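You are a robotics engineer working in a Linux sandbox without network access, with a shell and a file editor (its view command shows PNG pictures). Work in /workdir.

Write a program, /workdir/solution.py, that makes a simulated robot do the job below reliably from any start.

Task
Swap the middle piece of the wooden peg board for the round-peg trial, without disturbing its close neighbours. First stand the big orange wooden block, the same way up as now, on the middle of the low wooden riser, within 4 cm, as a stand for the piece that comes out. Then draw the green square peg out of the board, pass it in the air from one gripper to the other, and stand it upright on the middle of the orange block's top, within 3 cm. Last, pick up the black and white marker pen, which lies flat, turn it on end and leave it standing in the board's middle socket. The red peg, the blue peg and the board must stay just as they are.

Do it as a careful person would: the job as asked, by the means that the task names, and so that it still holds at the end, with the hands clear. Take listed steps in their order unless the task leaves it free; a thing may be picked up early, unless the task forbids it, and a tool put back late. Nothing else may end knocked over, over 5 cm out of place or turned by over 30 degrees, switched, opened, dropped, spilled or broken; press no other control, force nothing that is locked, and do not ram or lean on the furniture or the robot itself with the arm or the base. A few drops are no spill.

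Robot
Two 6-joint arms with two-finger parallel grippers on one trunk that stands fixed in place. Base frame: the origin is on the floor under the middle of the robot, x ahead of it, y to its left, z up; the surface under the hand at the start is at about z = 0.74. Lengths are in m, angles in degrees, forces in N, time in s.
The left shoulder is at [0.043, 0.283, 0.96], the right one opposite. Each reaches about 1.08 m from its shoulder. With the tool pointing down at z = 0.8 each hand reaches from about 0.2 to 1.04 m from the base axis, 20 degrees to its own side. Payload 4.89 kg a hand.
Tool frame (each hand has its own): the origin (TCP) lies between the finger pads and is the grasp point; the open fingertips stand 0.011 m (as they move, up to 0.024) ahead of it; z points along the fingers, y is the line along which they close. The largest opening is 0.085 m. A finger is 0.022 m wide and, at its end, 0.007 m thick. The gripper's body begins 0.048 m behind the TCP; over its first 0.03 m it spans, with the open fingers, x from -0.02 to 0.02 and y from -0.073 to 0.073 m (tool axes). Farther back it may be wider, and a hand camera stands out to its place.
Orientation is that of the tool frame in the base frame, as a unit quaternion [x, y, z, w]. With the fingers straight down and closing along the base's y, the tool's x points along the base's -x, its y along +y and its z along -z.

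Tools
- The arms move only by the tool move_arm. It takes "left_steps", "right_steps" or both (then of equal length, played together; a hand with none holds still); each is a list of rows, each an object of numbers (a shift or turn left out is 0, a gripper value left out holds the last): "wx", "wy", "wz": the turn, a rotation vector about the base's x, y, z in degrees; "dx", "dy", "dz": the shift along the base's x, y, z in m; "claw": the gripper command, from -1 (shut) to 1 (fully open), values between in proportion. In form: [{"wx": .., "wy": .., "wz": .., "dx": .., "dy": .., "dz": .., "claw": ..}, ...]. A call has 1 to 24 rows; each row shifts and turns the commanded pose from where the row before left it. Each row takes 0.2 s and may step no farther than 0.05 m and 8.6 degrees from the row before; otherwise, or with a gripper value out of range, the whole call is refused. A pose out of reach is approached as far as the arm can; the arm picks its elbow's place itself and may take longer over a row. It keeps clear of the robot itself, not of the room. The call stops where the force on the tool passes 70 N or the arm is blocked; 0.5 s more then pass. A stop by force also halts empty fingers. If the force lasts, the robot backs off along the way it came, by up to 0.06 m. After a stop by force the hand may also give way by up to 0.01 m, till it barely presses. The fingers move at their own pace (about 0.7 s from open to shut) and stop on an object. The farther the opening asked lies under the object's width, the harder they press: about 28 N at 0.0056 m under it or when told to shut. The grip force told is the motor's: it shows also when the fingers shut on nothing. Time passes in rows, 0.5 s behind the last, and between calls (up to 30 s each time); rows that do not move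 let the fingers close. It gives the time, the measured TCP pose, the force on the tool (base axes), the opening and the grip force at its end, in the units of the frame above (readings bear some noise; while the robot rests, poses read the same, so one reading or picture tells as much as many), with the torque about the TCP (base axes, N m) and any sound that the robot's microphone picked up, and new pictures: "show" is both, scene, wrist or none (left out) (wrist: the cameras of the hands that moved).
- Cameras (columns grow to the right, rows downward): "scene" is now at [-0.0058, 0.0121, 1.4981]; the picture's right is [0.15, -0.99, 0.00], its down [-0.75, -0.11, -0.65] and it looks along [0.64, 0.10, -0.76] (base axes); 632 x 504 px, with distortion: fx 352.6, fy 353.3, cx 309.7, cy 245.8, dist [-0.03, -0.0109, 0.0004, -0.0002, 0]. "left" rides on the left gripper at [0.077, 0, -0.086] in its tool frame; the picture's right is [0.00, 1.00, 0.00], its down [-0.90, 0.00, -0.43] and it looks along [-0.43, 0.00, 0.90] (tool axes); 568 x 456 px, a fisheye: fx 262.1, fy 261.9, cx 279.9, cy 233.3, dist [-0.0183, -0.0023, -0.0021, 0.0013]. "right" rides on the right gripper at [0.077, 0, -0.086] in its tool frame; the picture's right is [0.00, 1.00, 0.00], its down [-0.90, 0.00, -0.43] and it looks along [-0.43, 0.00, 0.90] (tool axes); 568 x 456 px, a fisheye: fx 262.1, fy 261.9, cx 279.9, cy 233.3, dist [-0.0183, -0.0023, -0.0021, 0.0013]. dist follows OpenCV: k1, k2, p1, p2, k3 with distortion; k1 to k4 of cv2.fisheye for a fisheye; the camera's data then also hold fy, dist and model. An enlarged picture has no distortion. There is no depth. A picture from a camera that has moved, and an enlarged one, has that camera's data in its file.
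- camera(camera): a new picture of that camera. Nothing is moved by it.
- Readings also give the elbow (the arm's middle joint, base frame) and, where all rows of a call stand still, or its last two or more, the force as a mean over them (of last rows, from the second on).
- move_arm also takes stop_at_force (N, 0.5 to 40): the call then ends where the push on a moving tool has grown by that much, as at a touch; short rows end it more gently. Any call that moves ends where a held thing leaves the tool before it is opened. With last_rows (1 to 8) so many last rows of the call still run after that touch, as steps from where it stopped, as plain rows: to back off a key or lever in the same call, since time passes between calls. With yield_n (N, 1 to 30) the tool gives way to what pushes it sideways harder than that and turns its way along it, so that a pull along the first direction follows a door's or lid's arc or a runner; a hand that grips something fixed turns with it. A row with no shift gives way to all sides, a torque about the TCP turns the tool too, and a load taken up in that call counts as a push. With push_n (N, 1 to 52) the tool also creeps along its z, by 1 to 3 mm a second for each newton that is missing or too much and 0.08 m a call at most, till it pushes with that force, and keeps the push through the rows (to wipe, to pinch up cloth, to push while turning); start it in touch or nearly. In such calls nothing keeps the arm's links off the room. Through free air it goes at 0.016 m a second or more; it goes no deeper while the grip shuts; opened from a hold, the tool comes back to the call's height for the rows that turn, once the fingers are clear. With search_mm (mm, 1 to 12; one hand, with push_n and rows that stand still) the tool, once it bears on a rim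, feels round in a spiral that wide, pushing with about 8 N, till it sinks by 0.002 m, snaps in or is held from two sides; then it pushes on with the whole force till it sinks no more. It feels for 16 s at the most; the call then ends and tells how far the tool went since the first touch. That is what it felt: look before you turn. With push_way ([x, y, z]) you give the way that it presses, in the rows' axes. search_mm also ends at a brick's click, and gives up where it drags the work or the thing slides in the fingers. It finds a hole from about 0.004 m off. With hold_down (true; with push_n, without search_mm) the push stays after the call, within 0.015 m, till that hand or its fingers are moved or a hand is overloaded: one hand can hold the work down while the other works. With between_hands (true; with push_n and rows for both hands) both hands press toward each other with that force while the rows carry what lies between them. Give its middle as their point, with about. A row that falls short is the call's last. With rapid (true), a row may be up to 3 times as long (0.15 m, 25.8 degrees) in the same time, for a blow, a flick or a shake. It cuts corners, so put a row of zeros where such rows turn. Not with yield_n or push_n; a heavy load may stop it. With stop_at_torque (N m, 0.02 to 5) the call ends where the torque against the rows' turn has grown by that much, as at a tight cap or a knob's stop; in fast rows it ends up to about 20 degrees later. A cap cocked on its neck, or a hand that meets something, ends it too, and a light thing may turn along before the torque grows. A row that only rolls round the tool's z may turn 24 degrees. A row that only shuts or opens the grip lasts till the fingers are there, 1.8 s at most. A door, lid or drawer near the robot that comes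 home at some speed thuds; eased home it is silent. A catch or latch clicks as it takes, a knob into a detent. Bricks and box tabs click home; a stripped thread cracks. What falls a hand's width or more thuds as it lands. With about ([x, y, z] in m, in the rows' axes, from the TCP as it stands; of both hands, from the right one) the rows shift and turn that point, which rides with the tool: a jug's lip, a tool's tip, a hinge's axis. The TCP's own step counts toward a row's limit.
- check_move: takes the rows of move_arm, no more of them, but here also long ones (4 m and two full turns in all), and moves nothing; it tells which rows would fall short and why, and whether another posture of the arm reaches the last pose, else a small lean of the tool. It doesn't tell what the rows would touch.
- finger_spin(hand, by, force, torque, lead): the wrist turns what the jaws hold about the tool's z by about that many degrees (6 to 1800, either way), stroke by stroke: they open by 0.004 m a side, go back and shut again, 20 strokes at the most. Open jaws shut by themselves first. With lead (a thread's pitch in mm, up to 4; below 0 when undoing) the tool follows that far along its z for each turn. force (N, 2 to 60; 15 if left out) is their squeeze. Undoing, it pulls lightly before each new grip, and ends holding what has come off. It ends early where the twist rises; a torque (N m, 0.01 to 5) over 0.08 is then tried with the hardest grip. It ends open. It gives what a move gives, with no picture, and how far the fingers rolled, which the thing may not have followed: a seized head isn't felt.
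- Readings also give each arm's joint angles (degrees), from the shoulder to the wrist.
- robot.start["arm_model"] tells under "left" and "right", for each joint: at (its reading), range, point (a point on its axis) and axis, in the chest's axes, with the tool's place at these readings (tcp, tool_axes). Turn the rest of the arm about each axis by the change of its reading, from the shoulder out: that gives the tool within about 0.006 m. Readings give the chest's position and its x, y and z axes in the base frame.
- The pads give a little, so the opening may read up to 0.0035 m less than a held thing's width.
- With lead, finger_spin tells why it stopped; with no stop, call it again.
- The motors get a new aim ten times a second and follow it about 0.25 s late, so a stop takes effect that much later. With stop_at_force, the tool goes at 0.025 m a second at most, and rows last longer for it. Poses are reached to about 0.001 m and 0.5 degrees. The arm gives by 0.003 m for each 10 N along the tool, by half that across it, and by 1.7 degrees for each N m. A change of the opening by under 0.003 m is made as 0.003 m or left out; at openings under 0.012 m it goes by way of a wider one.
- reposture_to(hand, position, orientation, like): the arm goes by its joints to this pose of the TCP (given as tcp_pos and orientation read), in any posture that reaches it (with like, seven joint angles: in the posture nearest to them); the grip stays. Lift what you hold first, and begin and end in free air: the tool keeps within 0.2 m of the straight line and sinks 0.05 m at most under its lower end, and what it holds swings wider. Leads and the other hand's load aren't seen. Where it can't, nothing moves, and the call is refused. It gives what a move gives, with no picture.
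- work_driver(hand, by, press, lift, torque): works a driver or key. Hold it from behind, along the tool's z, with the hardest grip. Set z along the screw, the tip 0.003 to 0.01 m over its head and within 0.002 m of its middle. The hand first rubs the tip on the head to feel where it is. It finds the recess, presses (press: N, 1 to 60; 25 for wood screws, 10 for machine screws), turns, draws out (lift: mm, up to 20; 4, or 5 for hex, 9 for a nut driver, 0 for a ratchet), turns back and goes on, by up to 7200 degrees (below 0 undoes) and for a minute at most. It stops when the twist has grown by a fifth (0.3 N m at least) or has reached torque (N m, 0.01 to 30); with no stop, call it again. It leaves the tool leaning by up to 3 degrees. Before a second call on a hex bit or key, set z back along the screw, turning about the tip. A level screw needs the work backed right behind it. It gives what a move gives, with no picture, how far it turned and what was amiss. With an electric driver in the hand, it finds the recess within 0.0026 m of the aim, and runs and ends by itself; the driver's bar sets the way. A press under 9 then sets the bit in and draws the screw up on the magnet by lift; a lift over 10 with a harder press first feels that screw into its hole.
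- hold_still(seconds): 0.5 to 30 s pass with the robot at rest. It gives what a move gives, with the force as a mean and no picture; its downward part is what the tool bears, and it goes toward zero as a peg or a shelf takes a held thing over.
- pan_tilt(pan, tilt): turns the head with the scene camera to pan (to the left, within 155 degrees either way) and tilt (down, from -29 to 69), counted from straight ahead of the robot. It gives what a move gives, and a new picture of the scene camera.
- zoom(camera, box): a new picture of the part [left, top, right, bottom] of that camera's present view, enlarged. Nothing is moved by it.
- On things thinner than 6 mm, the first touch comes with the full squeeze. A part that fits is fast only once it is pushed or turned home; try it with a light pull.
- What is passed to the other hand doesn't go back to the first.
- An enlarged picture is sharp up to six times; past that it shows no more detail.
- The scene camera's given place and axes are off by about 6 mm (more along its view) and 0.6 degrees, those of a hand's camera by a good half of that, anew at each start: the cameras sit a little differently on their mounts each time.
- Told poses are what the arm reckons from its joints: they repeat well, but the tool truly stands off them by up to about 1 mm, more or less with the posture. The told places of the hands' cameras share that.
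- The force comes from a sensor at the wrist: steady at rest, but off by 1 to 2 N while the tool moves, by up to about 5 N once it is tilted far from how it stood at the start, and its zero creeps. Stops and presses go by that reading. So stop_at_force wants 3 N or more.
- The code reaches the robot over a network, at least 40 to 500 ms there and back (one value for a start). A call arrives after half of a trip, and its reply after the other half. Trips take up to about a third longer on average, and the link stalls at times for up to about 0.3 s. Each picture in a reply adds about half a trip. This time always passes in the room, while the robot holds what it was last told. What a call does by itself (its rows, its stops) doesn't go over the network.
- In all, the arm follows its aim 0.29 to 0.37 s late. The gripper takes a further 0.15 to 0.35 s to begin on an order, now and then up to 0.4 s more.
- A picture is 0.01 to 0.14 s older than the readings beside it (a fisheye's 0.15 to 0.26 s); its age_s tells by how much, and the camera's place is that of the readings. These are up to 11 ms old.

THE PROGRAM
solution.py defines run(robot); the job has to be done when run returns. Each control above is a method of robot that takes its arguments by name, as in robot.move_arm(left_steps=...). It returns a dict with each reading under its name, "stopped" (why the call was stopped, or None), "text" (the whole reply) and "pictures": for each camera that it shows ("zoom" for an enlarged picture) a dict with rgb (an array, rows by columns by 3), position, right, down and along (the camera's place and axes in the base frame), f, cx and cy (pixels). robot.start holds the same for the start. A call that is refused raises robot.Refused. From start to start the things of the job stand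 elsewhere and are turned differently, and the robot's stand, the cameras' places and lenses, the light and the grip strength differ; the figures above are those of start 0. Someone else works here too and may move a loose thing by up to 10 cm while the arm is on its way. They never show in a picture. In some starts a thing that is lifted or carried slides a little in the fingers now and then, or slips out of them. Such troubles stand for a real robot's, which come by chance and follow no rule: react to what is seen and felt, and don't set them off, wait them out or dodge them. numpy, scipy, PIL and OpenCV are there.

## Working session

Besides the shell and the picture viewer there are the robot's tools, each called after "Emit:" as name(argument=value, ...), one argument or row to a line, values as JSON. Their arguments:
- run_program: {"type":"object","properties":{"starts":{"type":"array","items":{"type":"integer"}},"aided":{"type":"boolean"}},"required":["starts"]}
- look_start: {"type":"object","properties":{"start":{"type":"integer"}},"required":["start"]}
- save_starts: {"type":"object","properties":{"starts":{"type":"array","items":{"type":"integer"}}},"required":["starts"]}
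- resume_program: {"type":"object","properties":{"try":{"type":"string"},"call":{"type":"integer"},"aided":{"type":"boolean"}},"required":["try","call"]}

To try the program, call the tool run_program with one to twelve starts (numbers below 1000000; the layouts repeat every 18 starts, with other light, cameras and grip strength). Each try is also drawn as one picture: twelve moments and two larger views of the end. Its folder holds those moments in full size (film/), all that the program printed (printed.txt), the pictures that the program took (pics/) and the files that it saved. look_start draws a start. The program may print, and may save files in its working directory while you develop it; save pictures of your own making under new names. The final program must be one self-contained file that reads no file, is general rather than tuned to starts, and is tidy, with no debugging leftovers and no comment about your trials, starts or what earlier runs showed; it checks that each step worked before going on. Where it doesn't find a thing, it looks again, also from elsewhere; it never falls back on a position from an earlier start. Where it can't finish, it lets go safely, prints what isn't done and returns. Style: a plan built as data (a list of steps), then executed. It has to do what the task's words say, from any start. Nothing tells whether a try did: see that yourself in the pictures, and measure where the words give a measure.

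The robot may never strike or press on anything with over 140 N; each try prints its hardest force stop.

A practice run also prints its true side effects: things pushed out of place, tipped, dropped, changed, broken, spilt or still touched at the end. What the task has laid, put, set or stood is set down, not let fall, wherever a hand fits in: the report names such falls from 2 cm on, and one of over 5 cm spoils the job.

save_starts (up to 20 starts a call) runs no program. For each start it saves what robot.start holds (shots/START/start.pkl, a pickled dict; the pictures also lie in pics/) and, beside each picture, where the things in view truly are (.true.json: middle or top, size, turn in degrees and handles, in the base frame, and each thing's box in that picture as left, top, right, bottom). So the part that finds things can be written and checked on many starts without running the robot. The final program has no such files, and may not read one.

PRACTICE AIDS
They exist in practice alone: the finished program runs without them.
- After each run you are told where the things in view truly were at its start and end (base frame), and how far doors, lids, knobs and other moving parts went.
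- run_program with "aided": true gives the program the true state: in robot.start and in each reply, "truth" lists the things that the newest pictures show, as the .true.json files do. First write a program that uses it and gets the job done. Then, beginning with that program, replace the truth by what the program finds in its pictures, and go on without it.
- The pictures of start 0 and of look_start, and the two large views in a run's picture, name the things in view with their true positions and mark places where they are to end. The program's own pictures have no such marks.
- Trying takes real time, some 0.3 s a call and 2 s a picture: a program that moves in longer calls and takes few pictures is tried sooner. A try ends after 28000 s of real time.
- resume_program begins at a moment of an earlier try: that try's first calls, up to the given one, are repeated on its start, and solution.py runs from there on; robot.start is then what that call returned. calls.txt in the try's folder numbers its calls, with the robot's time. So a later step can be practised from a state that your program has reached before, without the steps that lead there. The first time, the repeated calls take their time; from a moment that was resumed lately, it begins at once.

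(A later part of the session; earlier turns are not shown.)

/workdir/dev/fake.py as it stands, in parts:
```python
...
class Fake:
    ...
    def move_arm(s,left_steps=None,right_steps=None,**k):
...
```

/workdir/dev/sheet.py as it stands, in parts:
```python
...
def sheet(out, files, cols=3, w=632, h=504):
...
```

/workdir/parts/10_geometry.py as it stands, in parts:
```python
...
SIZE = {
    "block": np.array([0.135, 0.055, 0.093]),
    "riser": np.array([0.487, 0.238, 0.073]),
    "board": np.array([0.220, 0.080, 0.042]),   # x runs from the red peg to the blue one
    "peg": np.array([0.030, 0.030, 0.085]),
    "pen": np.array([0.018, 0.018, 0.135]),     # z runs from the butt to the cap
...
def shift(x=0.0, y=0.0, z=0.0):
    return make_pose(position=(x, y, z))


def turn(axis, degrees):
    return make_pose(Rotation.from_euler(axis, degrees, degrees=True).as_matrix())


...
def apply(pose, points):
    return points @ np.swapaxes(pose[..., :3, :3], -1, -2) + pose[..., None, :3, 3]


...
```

```bash
cd /workdir; for s in 1 3 4 8; do echo "== $s"; grep -v "^$" runs/004_start$s/printed.txt | grep -v "camera  \|zoom  \|^view" | cut -c1-150 | tail -9; done; tail -8 runs/004_start4/calls.txt; grep END runs/004_start*/printed.txt
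```

```text
== 1
 122.8 hold_still meet_at  | green in left [-9. -0. 40.] z 0.855 tilt 0 w 0.03 F [0.0, -1.0, -0.7]
take True 0.03 [-1.2, 1.3, 0.3] (np.float64(0.010130076975103364), np.float64(0.08903962612074813))
 124.2 move_arm   meet_at  | green in right [-13.  -0.  14.] z 0.855 tilt 0 w 0.03 F [-0.9, 0.6, 0.4]
 126.7 move_arm   meet_at  | green in right [-13.  -0.  14.] z 0.855 tilt 0 w 0.03 F [-0.8, 0.7, 0.4]
 130.7 move_arm   passed  | green in right [-12.  -0.  14.] z 0.855 tilt 0 w 0.03 F [-0.9, 0.9, 0.2]
put green right False [ 0.896 -0.188  0.943  0.071 -0.046 65.027]
 131.8 move_arm   passed  | green in right [-13.  -0.  15.] z 0.855 tilt 0 w 0.03 F [-1.1, 1.5, -0.4]
TROUBLE the right arm fell short of its path (out of reach)
..........
== 3
pick block left [  0.409   0.022   0.814 -37.      0.     18.   ]
grasp True 0.0552 39.4
  70.7 move_arm   at_block  | block in left [ 9. -1. 26.] z 0.822 tilt 0 w 0.0552 F [0.4, 1.3, -4.1]
put block left False [  0.897   0.049   0.888 -20.448   0.055  18.09 ]
   stopped: stopped in row 9 (left hand): the held thing left the tool; the commanded pose is now the measured one
  73.7 move_arm   lifted_block  | block in left [ 89. -31.  74.] z 0.786 tilt 0 w 0.0 F [0.5, 1.5, -0.7]
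  74.8 hold_still lifted_block  | block in left [ 89. -31.  74.] z 0.786 tilt 0 w 0.0 F [0.5, 1.5, -0.9]
TROUBLE the block slipped out of the left hand
..........
== 4
grasp True 0.0551 43.9
  97.2 move_arm   at_block  | block in right [-18.  -2.  57.] z 0.789 tilt 2 w 0.0551 F [-0.3, 0.3, -1.1]
put block right False [  0.896  -0.163   0.887 129.778  -0.129 -18.038]
 103.1 move_arm   lifted_block  | block in right [-18.  -1.  57.] z 0.789 tilt 2 w 0.0551 F [-1.2, 0.7, -3.8]
   stopped: stopped in row 12 (right hand): the held thing left the tool; the commanded pose is now the measured one
 106.7 move_arm   lifted_block  | block in right [-82. 142. 130.] z 0.767 tilt 90 w 0.0 F [-0.9, 0.6, 0.2]
 108.1 hold_still lifted_block  | block in right [-82. 142. 130.] z 0.767 tilt 90 w 0.0 F [-0.9, 0.9, 0.1]
TROUBLE the block slipped out of the right hand
..........
== 8
pick pen left [  0.441   0.607   0.767  90.      0.    -45.   ]
grasp True 0.0168 34.6
 205.0 move_arm   at_pen  | pen in left [-4. -2. 21.] z 0.784 tilt 3 w 0.0168 F [3.9, -0.8, 3.1]
put pen left False [ 0.662  0.237  0.832  9.956 -0.106 45.028]
   stopped: stopped in row 14 (left hand): the held thing left the tool; the commanded pose is now the measured one
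 209.3 move_arm   lifted_pen  | pen in left [-54.  28.  79.] z 0.749 tilt 0 w 0.0 F [0.1, 0.1, 0.6]
 210.8 hold_still lifted_pen  | pen in left [-54.  28.  79.] z 0.749 tilt 0 w 0.0 F [0.3, -0.4, 0.3]
TROUBLE the pen slipped out of the left hand
..........
40 97.2 s move_arm
41 97.6 s camera
42 103.1 s move_arm
43 106.7 s move_arm
44 108.1 s hold_still
45 108.5 s camera
46 109.1 s camera
47 109.8 s camera
runs/004_start2/printed.txt:END [('marker pen', 90)]
runs/004_start7/printed.txt:END [('marker pen', 90)]
```

```bash
cd /workdir; grep -v "^$" runs/004_start1/printed.txt | grep -v "camera  \|zoom  \|^view" | cut -c1-150 | tail -16|head -8; python3 - <<'E'
import pickle
L=pickle.load(open('runs/004_start1/log.pkl','rb'))
for e in L[-7:]:
    r=e['reading']; print(e['tag'],r['clock'],r['right_tcp_pos'],r['right_joint angles'],r['left_tcp_pos'],r['left_joint angles'])
E
python3 -c "
from PIL import Image
W=Image.new('RGB',(1264,504))
W.paste(Image.open('runs/004_start1/film/'+sorted(__import__('os').listdir('runs/004_start1/film'))[-1]).resize((632,504)),(0,0))
W.paste(Image.open('runs/004_start4/film/'+sorted(__import__('os').listdir('runs/004_start4/film'))[-1]).resize((632,504)),(632,0))
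W.save('dev/sheet.png')"
```

```text
 106.3 move_arm   at_green  | green in left [-9. -0. 40.] z 0.845 tilt 0 w 0.03 F [0.7, -0.1, -0.9]
meet [  0.399   0.08    0.897  19.822   0.144 -12.018]
 110.6 move_arm   lifted_green  | green in left [-9. -0. 41.] z 0.855 tilt 0 w 0.03 F [-0.1, -0.9, -0.5]
 111.9 move_arm   meet  | green in left [-9. -0. 40.] z 0.855 tilt 0 w 0.03 F [0.0, -0.8, -0.9]
 116.2 move_arm   meet  | green in left [-9.  0. 40.] z 0.855 tilt 0 w 0.03 F [0.1, -0.9, -0.7]
 120.2 move_arm   meet_far  | green in left [-9. -0. 40.] z 0.855 tilt 0 w 0.03 F [0.0, -0.9, -0.8]
 121.7 move_arm   meet_at  | green in left [-9. -0. 40.] z 0.855 tilt 0 w 0.03 F [0.2, -1.1, -0.7]
 122.8 hold_still meet_at  | green in left [-9. -0. 40.] z 0.855 tilt 0 w 0.03 F [0.0, -1.0, -0.7]
meet 110.6 [0.4498, -0.5188, 1.0994] [-33.6, -15.1, 0.0, 109.3, 94.0, 90.1, -33.6] [0.3988, 0.0801, 0.8966] [24.6, 9.5, 0.0, 116.5, 117.3, 81.9, 44.0]
meet_far 116.2 [0.3206, 0.0513, 0.8792] [62.6, 40.1, 0.0, 132.7, 230.7, 127.8, 21.0] [0.3988, 0.0803, 0.8963] [24.5, 9.5, 0.0, 116.6, 117.4, 81.9, 44.0]
meet_at 120.2 [0.382, 0.0738, 0.8496] [56.5, 46.5, 0.0, 125.5, 232.1, 122.5, 17.2] [0.3988, 0.0802, 0.8963] [24.6, 9.5, 0.0, 116.6, 117.4, 81.9, 44.0]
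passed 126.7 [0.3819, 0.0738, 0.8496] [56.5, 46.5, 0.0, 125.5, 232.1, 122.5, 17.2] [0.4121, 0.085, 0.9649] [23.4, 5.3, 0.0, 109.7, 106.2, 82.0, 42.9]
trouble 131.8 [0.3869, 0.0736, 0.8495] [55.9, 46.5, 0.0, 125.3, 232.1, 122.0, 16.9] [0.4505, 0.5802, 1.1011] [-40.8, -12.3, 0.0, 107.0, 94.7, 90.1, -40.9]
trouble 131.8 [0.3869, 0.0736, 0.8495] [55.9, 46.5, 0.0, 125.3, 232.1, 122.0, 16.9] [0.4505, 0.5802, 1.1011] [-40.8, -12.3, 0.0, 107.0, 94.7, 90.1, -40.9]
trouble 131.8 [0.3869, 0.0736, 0.8495] [55.9, 46.5, 0.0, 125.3, 232.1, 122.0, 16.9] [0.4505, 0.5802, 1.1011] [-40.8, -12.3, 0.0, 107.0, 94.7, 90.1, -40.9]
```

View /workdir/dev/sheet.png

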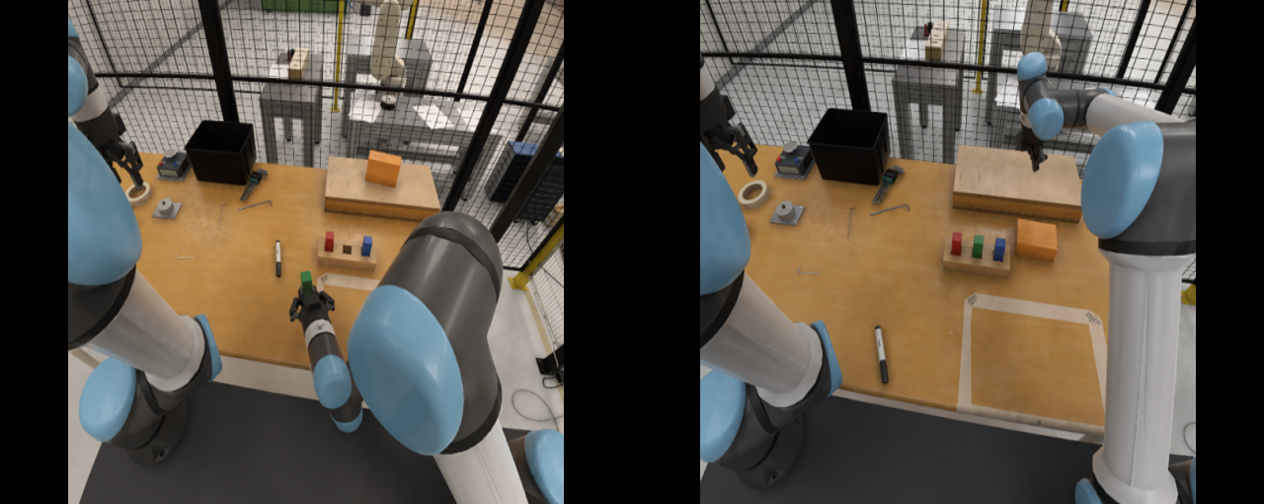

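```bash
cd /workdir; tail -14 runs/004_start1/calls.txt | tr '\n' ';'; cat > solution.py <<'E'
def run(robot):
    print(robot.start['text'][:700])
    for r in (dict(dx=0.05),dict(dz=0.05),dict(dx=-0.05),dict(dy=0.05),dict(dy=-0.05),dict(dz=-0.03)):
        print(r,robot.check_move(right_steps=[r])['text'])
    print(robot.move_arm(right_steps=[dict(dx=0.01)]*4)['text'][:900])
E
python3 - <<'E'
import json,numpy as np
c=json.load(open('/workdir/shots/6/pics/000_scene.json'))
for u,v in((310,358),(200,352),(420,362),(305,490),(17,487),(50,385)):
    d=np.array(c['along'])+(u-c['cx'])/c['f']*np.array(c['right'])+(v-c['cy'])/c['f']*np.array(c['down'])
    print((np.array(c['position'])+d*(0.797-c['position'][2])/d[2]).round(3))
E
```

```text
62 116.2 s move_arm;63 116.3 s camera;64 120.2 s move_arm;65 120.2 s camera;66 121.7 s move_arm;67 122.8 s hold_still;68 124.2 s move_arm;69 126.7 s move_arm;70 126.8 s camera;71 130.7 s move_arm;72 131.8 s move_arm;73 131.9 s camera;74 132.0 s camera;75 132.1 s camera;[0.171 0.011 0.797]
[0.172 0.259 0.797]
[ 0.173 -0.232  0.797]
[-0.059  0.01   0.797]
[-0.078  0.528  0.797]
[0.09  0.56  0.797]
```

Emit:
resume_program(
  try="004_start1",
  call=71,
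)

```text
start 1: the program ran to its end; ended at 132 s after 7 calls; force stops 0; side effects: peg is still touched; picture: runs/005_start1/film.png
truly, at the start (base frame, m): wooden block middle [0.344, -0.057, 0.786], turned -147.0 degrees; wooden riser top [0.915, -0.188, 0.813], turned -90.0 degrees; green square peg middle [0.599, -0.05, 0.794], turned -90.0 degrees; marker pen middle [0.557, 0.216, 0.749], turned -166.0 degrees; middle peg socket top [0.599, -0.05, 0.752], turned -90.0 degrees; red square peg middle [0.599, 0.02, 0.794], turned -90.0 degrees; blue square peg middle [0.599, -0.12, 0.794], turned -90.0 degrees; loose 5 mm hex key middle [0.775, 0.371, 0.742], turned -65.0 degrees; 4 mm hex key middle [0.878, 0.393, 0.749], turned -101.0 degrees; 6 mm hex key middle [0.882, 0.394, 0.749], turned -101.0 degrees; dark hex key middle [0.716, 0.503, 0.741], turned 15.0 degrees; 7 mm hex key middle [0.886, 0.4, 0.746], turned -101.0 degrees; hex key holder middle [0.924, 0.41, 0.755], turned -101.0 degrees; 8 mm hex key middle [0.893, 0.411, 0.747], turned -101.0 degrees; peg board middle [0.599, -0.05, 0.761], turned -90.0 degrees; wooden riser middle [0.915, -0.188, 0.776], turned -90.0 degrees
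truly, at the end (base frame, m): wooden block middle [0.915, -0.188, 0.859], turned 80.0 degrees; wooden riser top [0.915, -0.188, 0.813], turned -90.0 degrees; green square peg middle [0.401, 0.081, 0.855], turned -160.0 degrees; marker pen middle [0.557, 0.216, 0.749], turned -166.0 degrees; middle peg socket top [0.599, -0.05, 0.752], turned -90.0 degrees; red square peg middle [0.599, 0.02, 0.794], turned -90.0 degrees; blue square peg middle [0.599, -0.12, 0.794], turned -90.0 degrees; peg board middle [0.599, -0.05, 0.761], turned -90.0 degrees; thin hex key middle [0.525, 0.59, 0.741], turned 97.0 degrees
clock: 130.7
left_tcp_pos: [0.4505, 0.5807, 1.1012]
left_orientation: [0.001, 1.0, 0.001, -0.001]
left_ft_force: [-0.8, -0.3, 0.8]
left_moment: [0.04, -0.14, -0.01]
left_gripper_width: 0.0619
left_grip_force: 0.0
left_joint angles: [-40.8, -12.3, 0.0, 107.0, 94.7, 90.1, -40.9]
left_elbow: [-0.004, 0.3562, 1.375]
right_tcp_pos: [0.3818, 0.0739, 0.8498]
right_orientation: [-0.148, 0.83, 0.095, 0.53]
right_ft_force: [-0.9, 0.9, 0.2]
right_moment: [-0.09, -0.06, -0.24]
right_gripper_width: 0.03
right_grip_force: 22.1
right_joint angles: [56.5, 46.5, 0.0, 125.5, 232.1, 122.5, 17.2]
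right_elbow: [0.224, -0.159, 1.2529]
left joints allow a turn about the tool's z of: [130.0, -210.0]
chest position:
{'dx': 0.05} right hand would fall short: row 1 (row 1: the arm would meet the robot's body; short by 0.048 m and 0.0 degrees; another posture of the arm reaches the last pose)
{'dz': 0.05} every row is in reach
{'dx': -0.05} every row is in reach
{'dy': 0.05} every row is in reach
{'dy': -0.05} right hand would fall short: row 1 (row 1: the arm would meet the robot's body; short by 0.045 m and 0.0 degrees; no clear posture reaches the last pose from here; it does with the tool turned by [-6.0, -2.0, -14.0] degrees about the base axes)
{'dz': -0.03} right hand would fall short: row 1 (row 1: the arm would meet the robot's body; short by 0.03 m and 0.0 degrees; no clear posture reaches the last pose from here; it does with the tool turned by [-8.0, 8.0, -10.0] degrees about the base axes)
clock: 131.8
left_tcp_pos: [0.4506, 0.5805, 1.1012]
left_orientation: [0.0, 1.0, 0.001, -0.001]
left_ft_force: [-0.7, -0.3, 0.7]
left_moment: [0.05, -0.12, -0.01]
left_gripper_width: 0.0619
left_grip_force: 0.0
left_joint angles: [-40.8, -12.3, 0.0, 107.0, 94.7, 90.1, -40.9]
left_elbow: [-0.004, 0.3562, 1.375]
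right_tcp_pos: [0.3838, 0.0742, 0.8493]
right_orientation: [-0.148, 0.83, 0.095, 0.53]
right_ft_force: [-1.0, 1.3, -0.1]
right_moment: [-0.11, -0.11, -0.29]
right_gripper_width: 0.03
right_grip_force: 22.1
right_joint angles: [56.3, 46.5, 0.0, 125.4, 232.1, 122.3, 17.1]
right_elbow: [0.225, -0.16, 1.2532]
right hand out of reach, approached as far as the arm can: row 1 (row 1: the arm would meet the robot's body; short by 0.007 m and 0.0 degrees)
right joints allow a turn about the tool's z of: [0.0, -190.0]
chest position: [0.0002, 0.0001, 0.96]
chest axes: [[1.0, 0.0, 0.0], [0.0,
```

```bash
cd /workdir; cat > dev/data.py <<'E'
import pickle, json, glob, numpy as np
NAMES={"wooden block":"block","wooden riser":"riser","peg board":"board","red square peg":"red","green square peg":"green","blue square peg":"blue","marker pen":"pen"}
def true_pose(t):
    n=NAMES[t["name"]]
    if "centre" not in t: return shift(t["top"][0],t["top"][1],t["top"][2]-0.0365)@turn("z",t["yaw"])
    if n=="pen": return shift(*t["centre"])@turn("z",t["yaw"])@turn("y",90-t["tilt"])
    return shift(*t["centre"])@turn("z",t["yaw"])
def truth_of(things):
    out={}
    for t in things or []:
        if t["name"] in NAMES and ("centre" in t or NAMES[t["name"]] not in out): out[NAMES[t["name"]]]=true_pose(t)
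    return out
def shots(ids):
    for i in ids:
        s=pickle.load(open(f'/workdir/shots/{i}/start.pkl','rb')); th=[]
        for c in ('scene','left','right'): th+=json.load(open(f'/workdir/shots/{i}/pics/000_{c}.true.json'))['things']
        T=truth_of(th); T.setdefault('board',shift(z=-0.033)@T['green'])
        yield i,s,T
def logs(pattern):
    for f in sorted(glob.glob(f'/workdir/runs/{pattern}/log.pkl')):
        L=pickle.load(open(f,'rb')); T={}
        for e in L:
            T.update(truth_of(e['truth'])); e['T']=dict(T)
        yield f.split('/')[-2],L
E
cat > dev/t_col.py <<'E'
exec(open('parts/10_geometry.py').read()); exec(open('dev/data.py').read())
np.set_printoptions(suppress=True,precision=2,linewidth=200)
def proj(p,X):
    d=(X-p['position'])@np.c_[p['right'],p['down'],p['along']]
    x=d[:,:2]/d[:,2:]
    if p.get('model')=='fisheye':
        r=np.linalg.norm(d[:,:2],axis=1); th=np.arctan2(r,d[:,2]); k=p['dist']
        x=d[:,:2]/r[:,None]*(th*(1+k[0]*th**2+k[1]*th**4+k[2]*th**6+k[3]*th**8))[:,None]
    elif 'dist' in p:
        r2=(x**2).sum(1,keepdims=True); x=x*(1+p['dist'][0]*r2+p['dist'][1]*r2**2)
    return x*[p['f'],p.get('fy',p['f'])]+[p['cx'],p['cy']]
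def feat(p,X,q=50):
    uv=proj(p,X).round().astype(int); h,w=p['rgb'].shape[:2]
    ok=(uv[:,0]>=0)&(uv[:,0]<w)&(uv[:,1]>=0)&(uv[:,1]<h)
    if ok.sum()<3: return np.full(3,np.nan)
    l=np.log(cv2.blur(p['rgb'],(2,2))[uv[ok,1],uv[ok,0]].astype(float)+8)
    return np.percentile(np.c_[l[:,0]-l[:,1],l[:,1]-l[:,2],l.mean(1)],q,axis=0)
g=np.array(list(product(np.linspace(-1,1,9),np.linspace(-1,1,9))))
rows={}
for i,s,T in shots(range(18)):
  for c in ('scene','left','right'):
    p=s['pictures'][c]
    b=T['board'][:3,3]
    tab=feat(p,np.c_[b[0]+g[:,0]*0.2,b[1]+0.15+g[:,1]*0.35,0*g[:,0]+0.74])
    rows.setdefault(('table',c=='scene'),[]).append(tab)
    def add(n,X): rows.setdefault((n,c=='scene'),[]).append(feat(p,X)-tab)
    for n in ('block','riser','board','red','green','blue'):
        sz=SIZE.get(n,SIZE['peg']); add(n,apply(T[n],np.c_[g*sz[:2]*(0.3 if n!='board' else 0.45),0*g[:,0]+sz[2]/2]))
    if c!='right':
        add('pen-',apply(T['pen'],np.c_[0*g,-0.02+g[:,0]*0.025])+[0,0,0.003]); add('pen+',apply(T['pen'],np.c_[0*g,0.043+g[:,0]*0.015])+[0,0,0.003])
for k,v in sorted(rows.items()):
    v=np.array(v); print(k,'min',np.nanpercentile(v,0,axis=0),'10%',np.nanpercentile(v,10,axis=0),'med',np.nanmedian(v,0),'90%',np.nanpercentile(v,90,axis=0),'max',np.nanmax(v,0))
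E
python3 dev/t_col.py
```

```text
('block', False) min [-0.35 -0.53 -2.72] 10% [-0.18 -0.45 -2.58] med [0.1  0.1  0.04] 90% [0.12 0.18 0.09] max [0.13 0.19 0.12]
('block', True) min [ 0.08  0.02 -0.03] 10% [ 0.09  0.05 -0.03] med [0.11 0.12 0.02] 90% [0.12 0.2  0.07] max [0.13 0.2  0.11]
('blue', False) min [-0.72 -1.08 -0.36] 10% [-0.66 -1.06 -0.32] med [-0.57 -0.99 -0.28] 90% [-0.42 -0.88 -0.19] max [-0.23 -0.67 -0.09]
('blue', True) min [-0.52 -0.96 -0.42] 10% [-0.47 -0.95 -0.23] med [-0.42 -0.87 -0.1 ] 90% [-0.17 -0.52  0.03] max [-0.12 -0.43  0.14]
('board', False) min [-0.13 -0.19 -0.48] 10% [-0.06 -0.16 -0.26] med [-0.05 -0.13 -0.17] 90% [-0.05 -0.11 -0.11] max [-0.04 -0.09 -0.07]
('board', True) min [-0.09 -0.24 -0.2 ] 10% [-0.09 -0.24 -0.19] med [-0.07 -0.18 -0.09] 90% [-0.05 -0.12 -0.01] max [-0.04 -0.12  0.03]
('green', False) min [-1.1  -0.48 -1.17] 10% [-1.02 -0.08 -0.44] med [-0.93  0.01 -0.38] 90% [-0.72  0.06 -0.28] max [-0.16  0.09 -0.13]
('green', True) min [-0.92 -0.19 -0.63] 10% [-0.85 -0.18 -0.41] med [-0.68 -0.1  -0.15] 90% [-0.22  0.01 -0.04] max [-0.17  0.13  0.07]
('pen+', False) min [-0.25 -0.49 -1.06] 10% [-0.25 -0.48 -0.93] med [-0.22 -0.45 -0.76] 90% [-0.14 -0.37 -0.64] max [-0.08 -0.25 -0.61]
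('pen+', True) min [-0.25 -0.5  -1.43] 10% [-0.22 -0.49 -1.07] med [-0.16 -0.38 -0.73] 90% [-0.01 -0.05 -0.18] max [ 0.04 -0.03  0.06]
('pen-', False) min [-0.25 -0.48  0.19] 10% [-0.25 -0.47  0.34] med [-0.24 -0.45  0.42] 90% [-0.22 -0.42  0.48] max [-0.15 -0.35  0.52]
('pen-', True) min [-0.25 -0.51 -0.3 ] 10% [-0.24 -0.48 -0.17] med [-0.21 -0.44  0.37] 90% [-0.01 -0.05  0.46] max [0.01 0.01 0.49]
('red', False) min [-0.23 -0.46 -0.51] 10% [ 0.62 -0.43 -0.45] med [ 0.74 -0.4  -0.38] 90% [ 0.8  -0.37 -0.31] max [ 0.85 -0.27 -0.15]
('red', True) min [ 0.09 -0.47 -0.76] 10% [ 0.15 -0.45 -0.46] med [ 0.48 -0.37 -0.17] 90% [ 0.74 -0.15 -0.06] max [ 0.9  -0.06  0.04]
('riser', False) min [-0.21 -0.45 -1.25] 10% [-0.19 -0.42 -1.21] med [-0.12 -0.32  0.28] 90% [-0.11 -0.26  0.34] max [-0.11 -0.22  0.42]
('riser', True) min [-0.19 -0.42 -1.03] 10% [-0.14 -0.36 -0.09] med [-0.13 -0.33  0.3 ] 90% [-0.12 -0.31  0.35] max [-0.12 -0.31  0.36]
('table', False) min [0.18 0.44 4.58] 10% [0.22 0.45 4.73] med [0.27 0.51 4.82] 90% [0.3  0.55 4.94] max [0.35 0.59 5.01]
('table', True) min [0.2  0.48 4.66] 10% [0.23 0.49 4.73] med [0.26 0.52 4.86] 90% [0.31 0.58 4.96] max [0.33 0.59 5.02]
```

```bash
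cd /workdir; cat > dev/t_map.py <<'E'
exec(open('parts/10_geometry.py').read()); exec(open('dev/data.py').read())
from PIL import Image
out=[]
for run,L in logs('004_start[278]'):
    ref={}
    def feats(rgb):
        l=np.log(cv2.GaussianBlur(rgb.astype(np.float32),(0,0),1.0)+8); return np.dstack([l[...,0]-l[...,1],l[...,1]-l[...,2],l.mean(2)])
    row=[]
    for e in L:
        for c,p in e['pictures'].items():
            f=feats(p['rgb']); k='scene' if c=='zoom' else c
            w=(f[...,0]>0.1)&(f[...,1]>0.35)&(f[...,1]<0.8)&(f[...,0]<0.5)
            if k not in ref: ref[k]=np.median(f[w],0)
            if run.endswith('2'): print(e['tag'],c,np.median(f[w],0).round(2),end='; ')
            if (e['tag'],c) in(('survey','scene'),('hover_block','left'),('hover_block','right'),('placed_block','zoom'),('over_block','left'),('over_block','right'),('survey_block','zoom')):
                d=f-ref[k]; m=np.clip(128+d[...,0]*800,0,255).astype(np.uint8)
                row.append(cv2.resize(m,(380,304)))
    out.append(np.hstack(row[:5]))
Image.fromarray(np.vstack(out)).save('dev/sheet.png')
E
python3 dev/t_map.py
```

```text
survey scene [0.25 0.51 4.84]; survey left [0.26 0.49 4.9 ]; survey right [0.23 0.5  4.84]; survey_board zoom [0.27 0.47 4.72]; survey_riser zoom [0.3  0.52 4.58]; survey_block zoom [0.28 0.52 4.69]; calib left [0.26 0.49 4.91]; calib left [0.27 0.5  4.83]; calib left [0.27 0.5  4.79]; calib right [0.22 0.47 4.94]; calib right [0.23 0.48 4.84]; calib right [0.23 0.47 4.86]; hover_block right [0.24 0.49 4.78]; hover_block right [0.23 0.5  4.79]; near_block right [0.25 0.49 4.81]; at_block right [0.26 0.48 4.73]; lifted_block right [0.28 0.5  4.69]; over_block right [0.33 0.54 4.91]; down_block right [0.34 0.55 4.77]; left_block right [0.23 0.48 4.93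]; placed_block zoom [0.32 0.6  4.4 ]; hover_green left [0.27 0.49 4.85]; near_green left [0.27 0.49 4.84]; at_green left [0.27 0.5  4.82]; lifted_green left [0.27 0.5  4.84]; meet left [0.26 0.48 4.85]; meet_far right [0.22 0.44 4.75]; meet_at right [0.23 0.44 4.65]; passed right [0.23 0.44 4.71]; over_green right [0.42 0.77 4.43]; down_green right [0.44 0.77 4.42]; left_green right [0.43 0.78 4.42]; placed_green zoom [0.35 0.56 4.72]; before_pen scene [0.25 0.51 4.84]; hover_pen left [0.26 0.49 4.92]; near_pen left [0.26 0.49 4.94]; at_pen left [0.26 0.49 4.82]; lifted_pen left [0.26 0.49 4.91]; over_pen left [0.28 0.49 4.64]; down_pen left [0.3  0.5  4.64]; left_pen left [0.29 0.51 4.6 ]; placed_pen zoom [0.29 0.48 4.54]; end scene [0.25 0.51 4.84]; 
```

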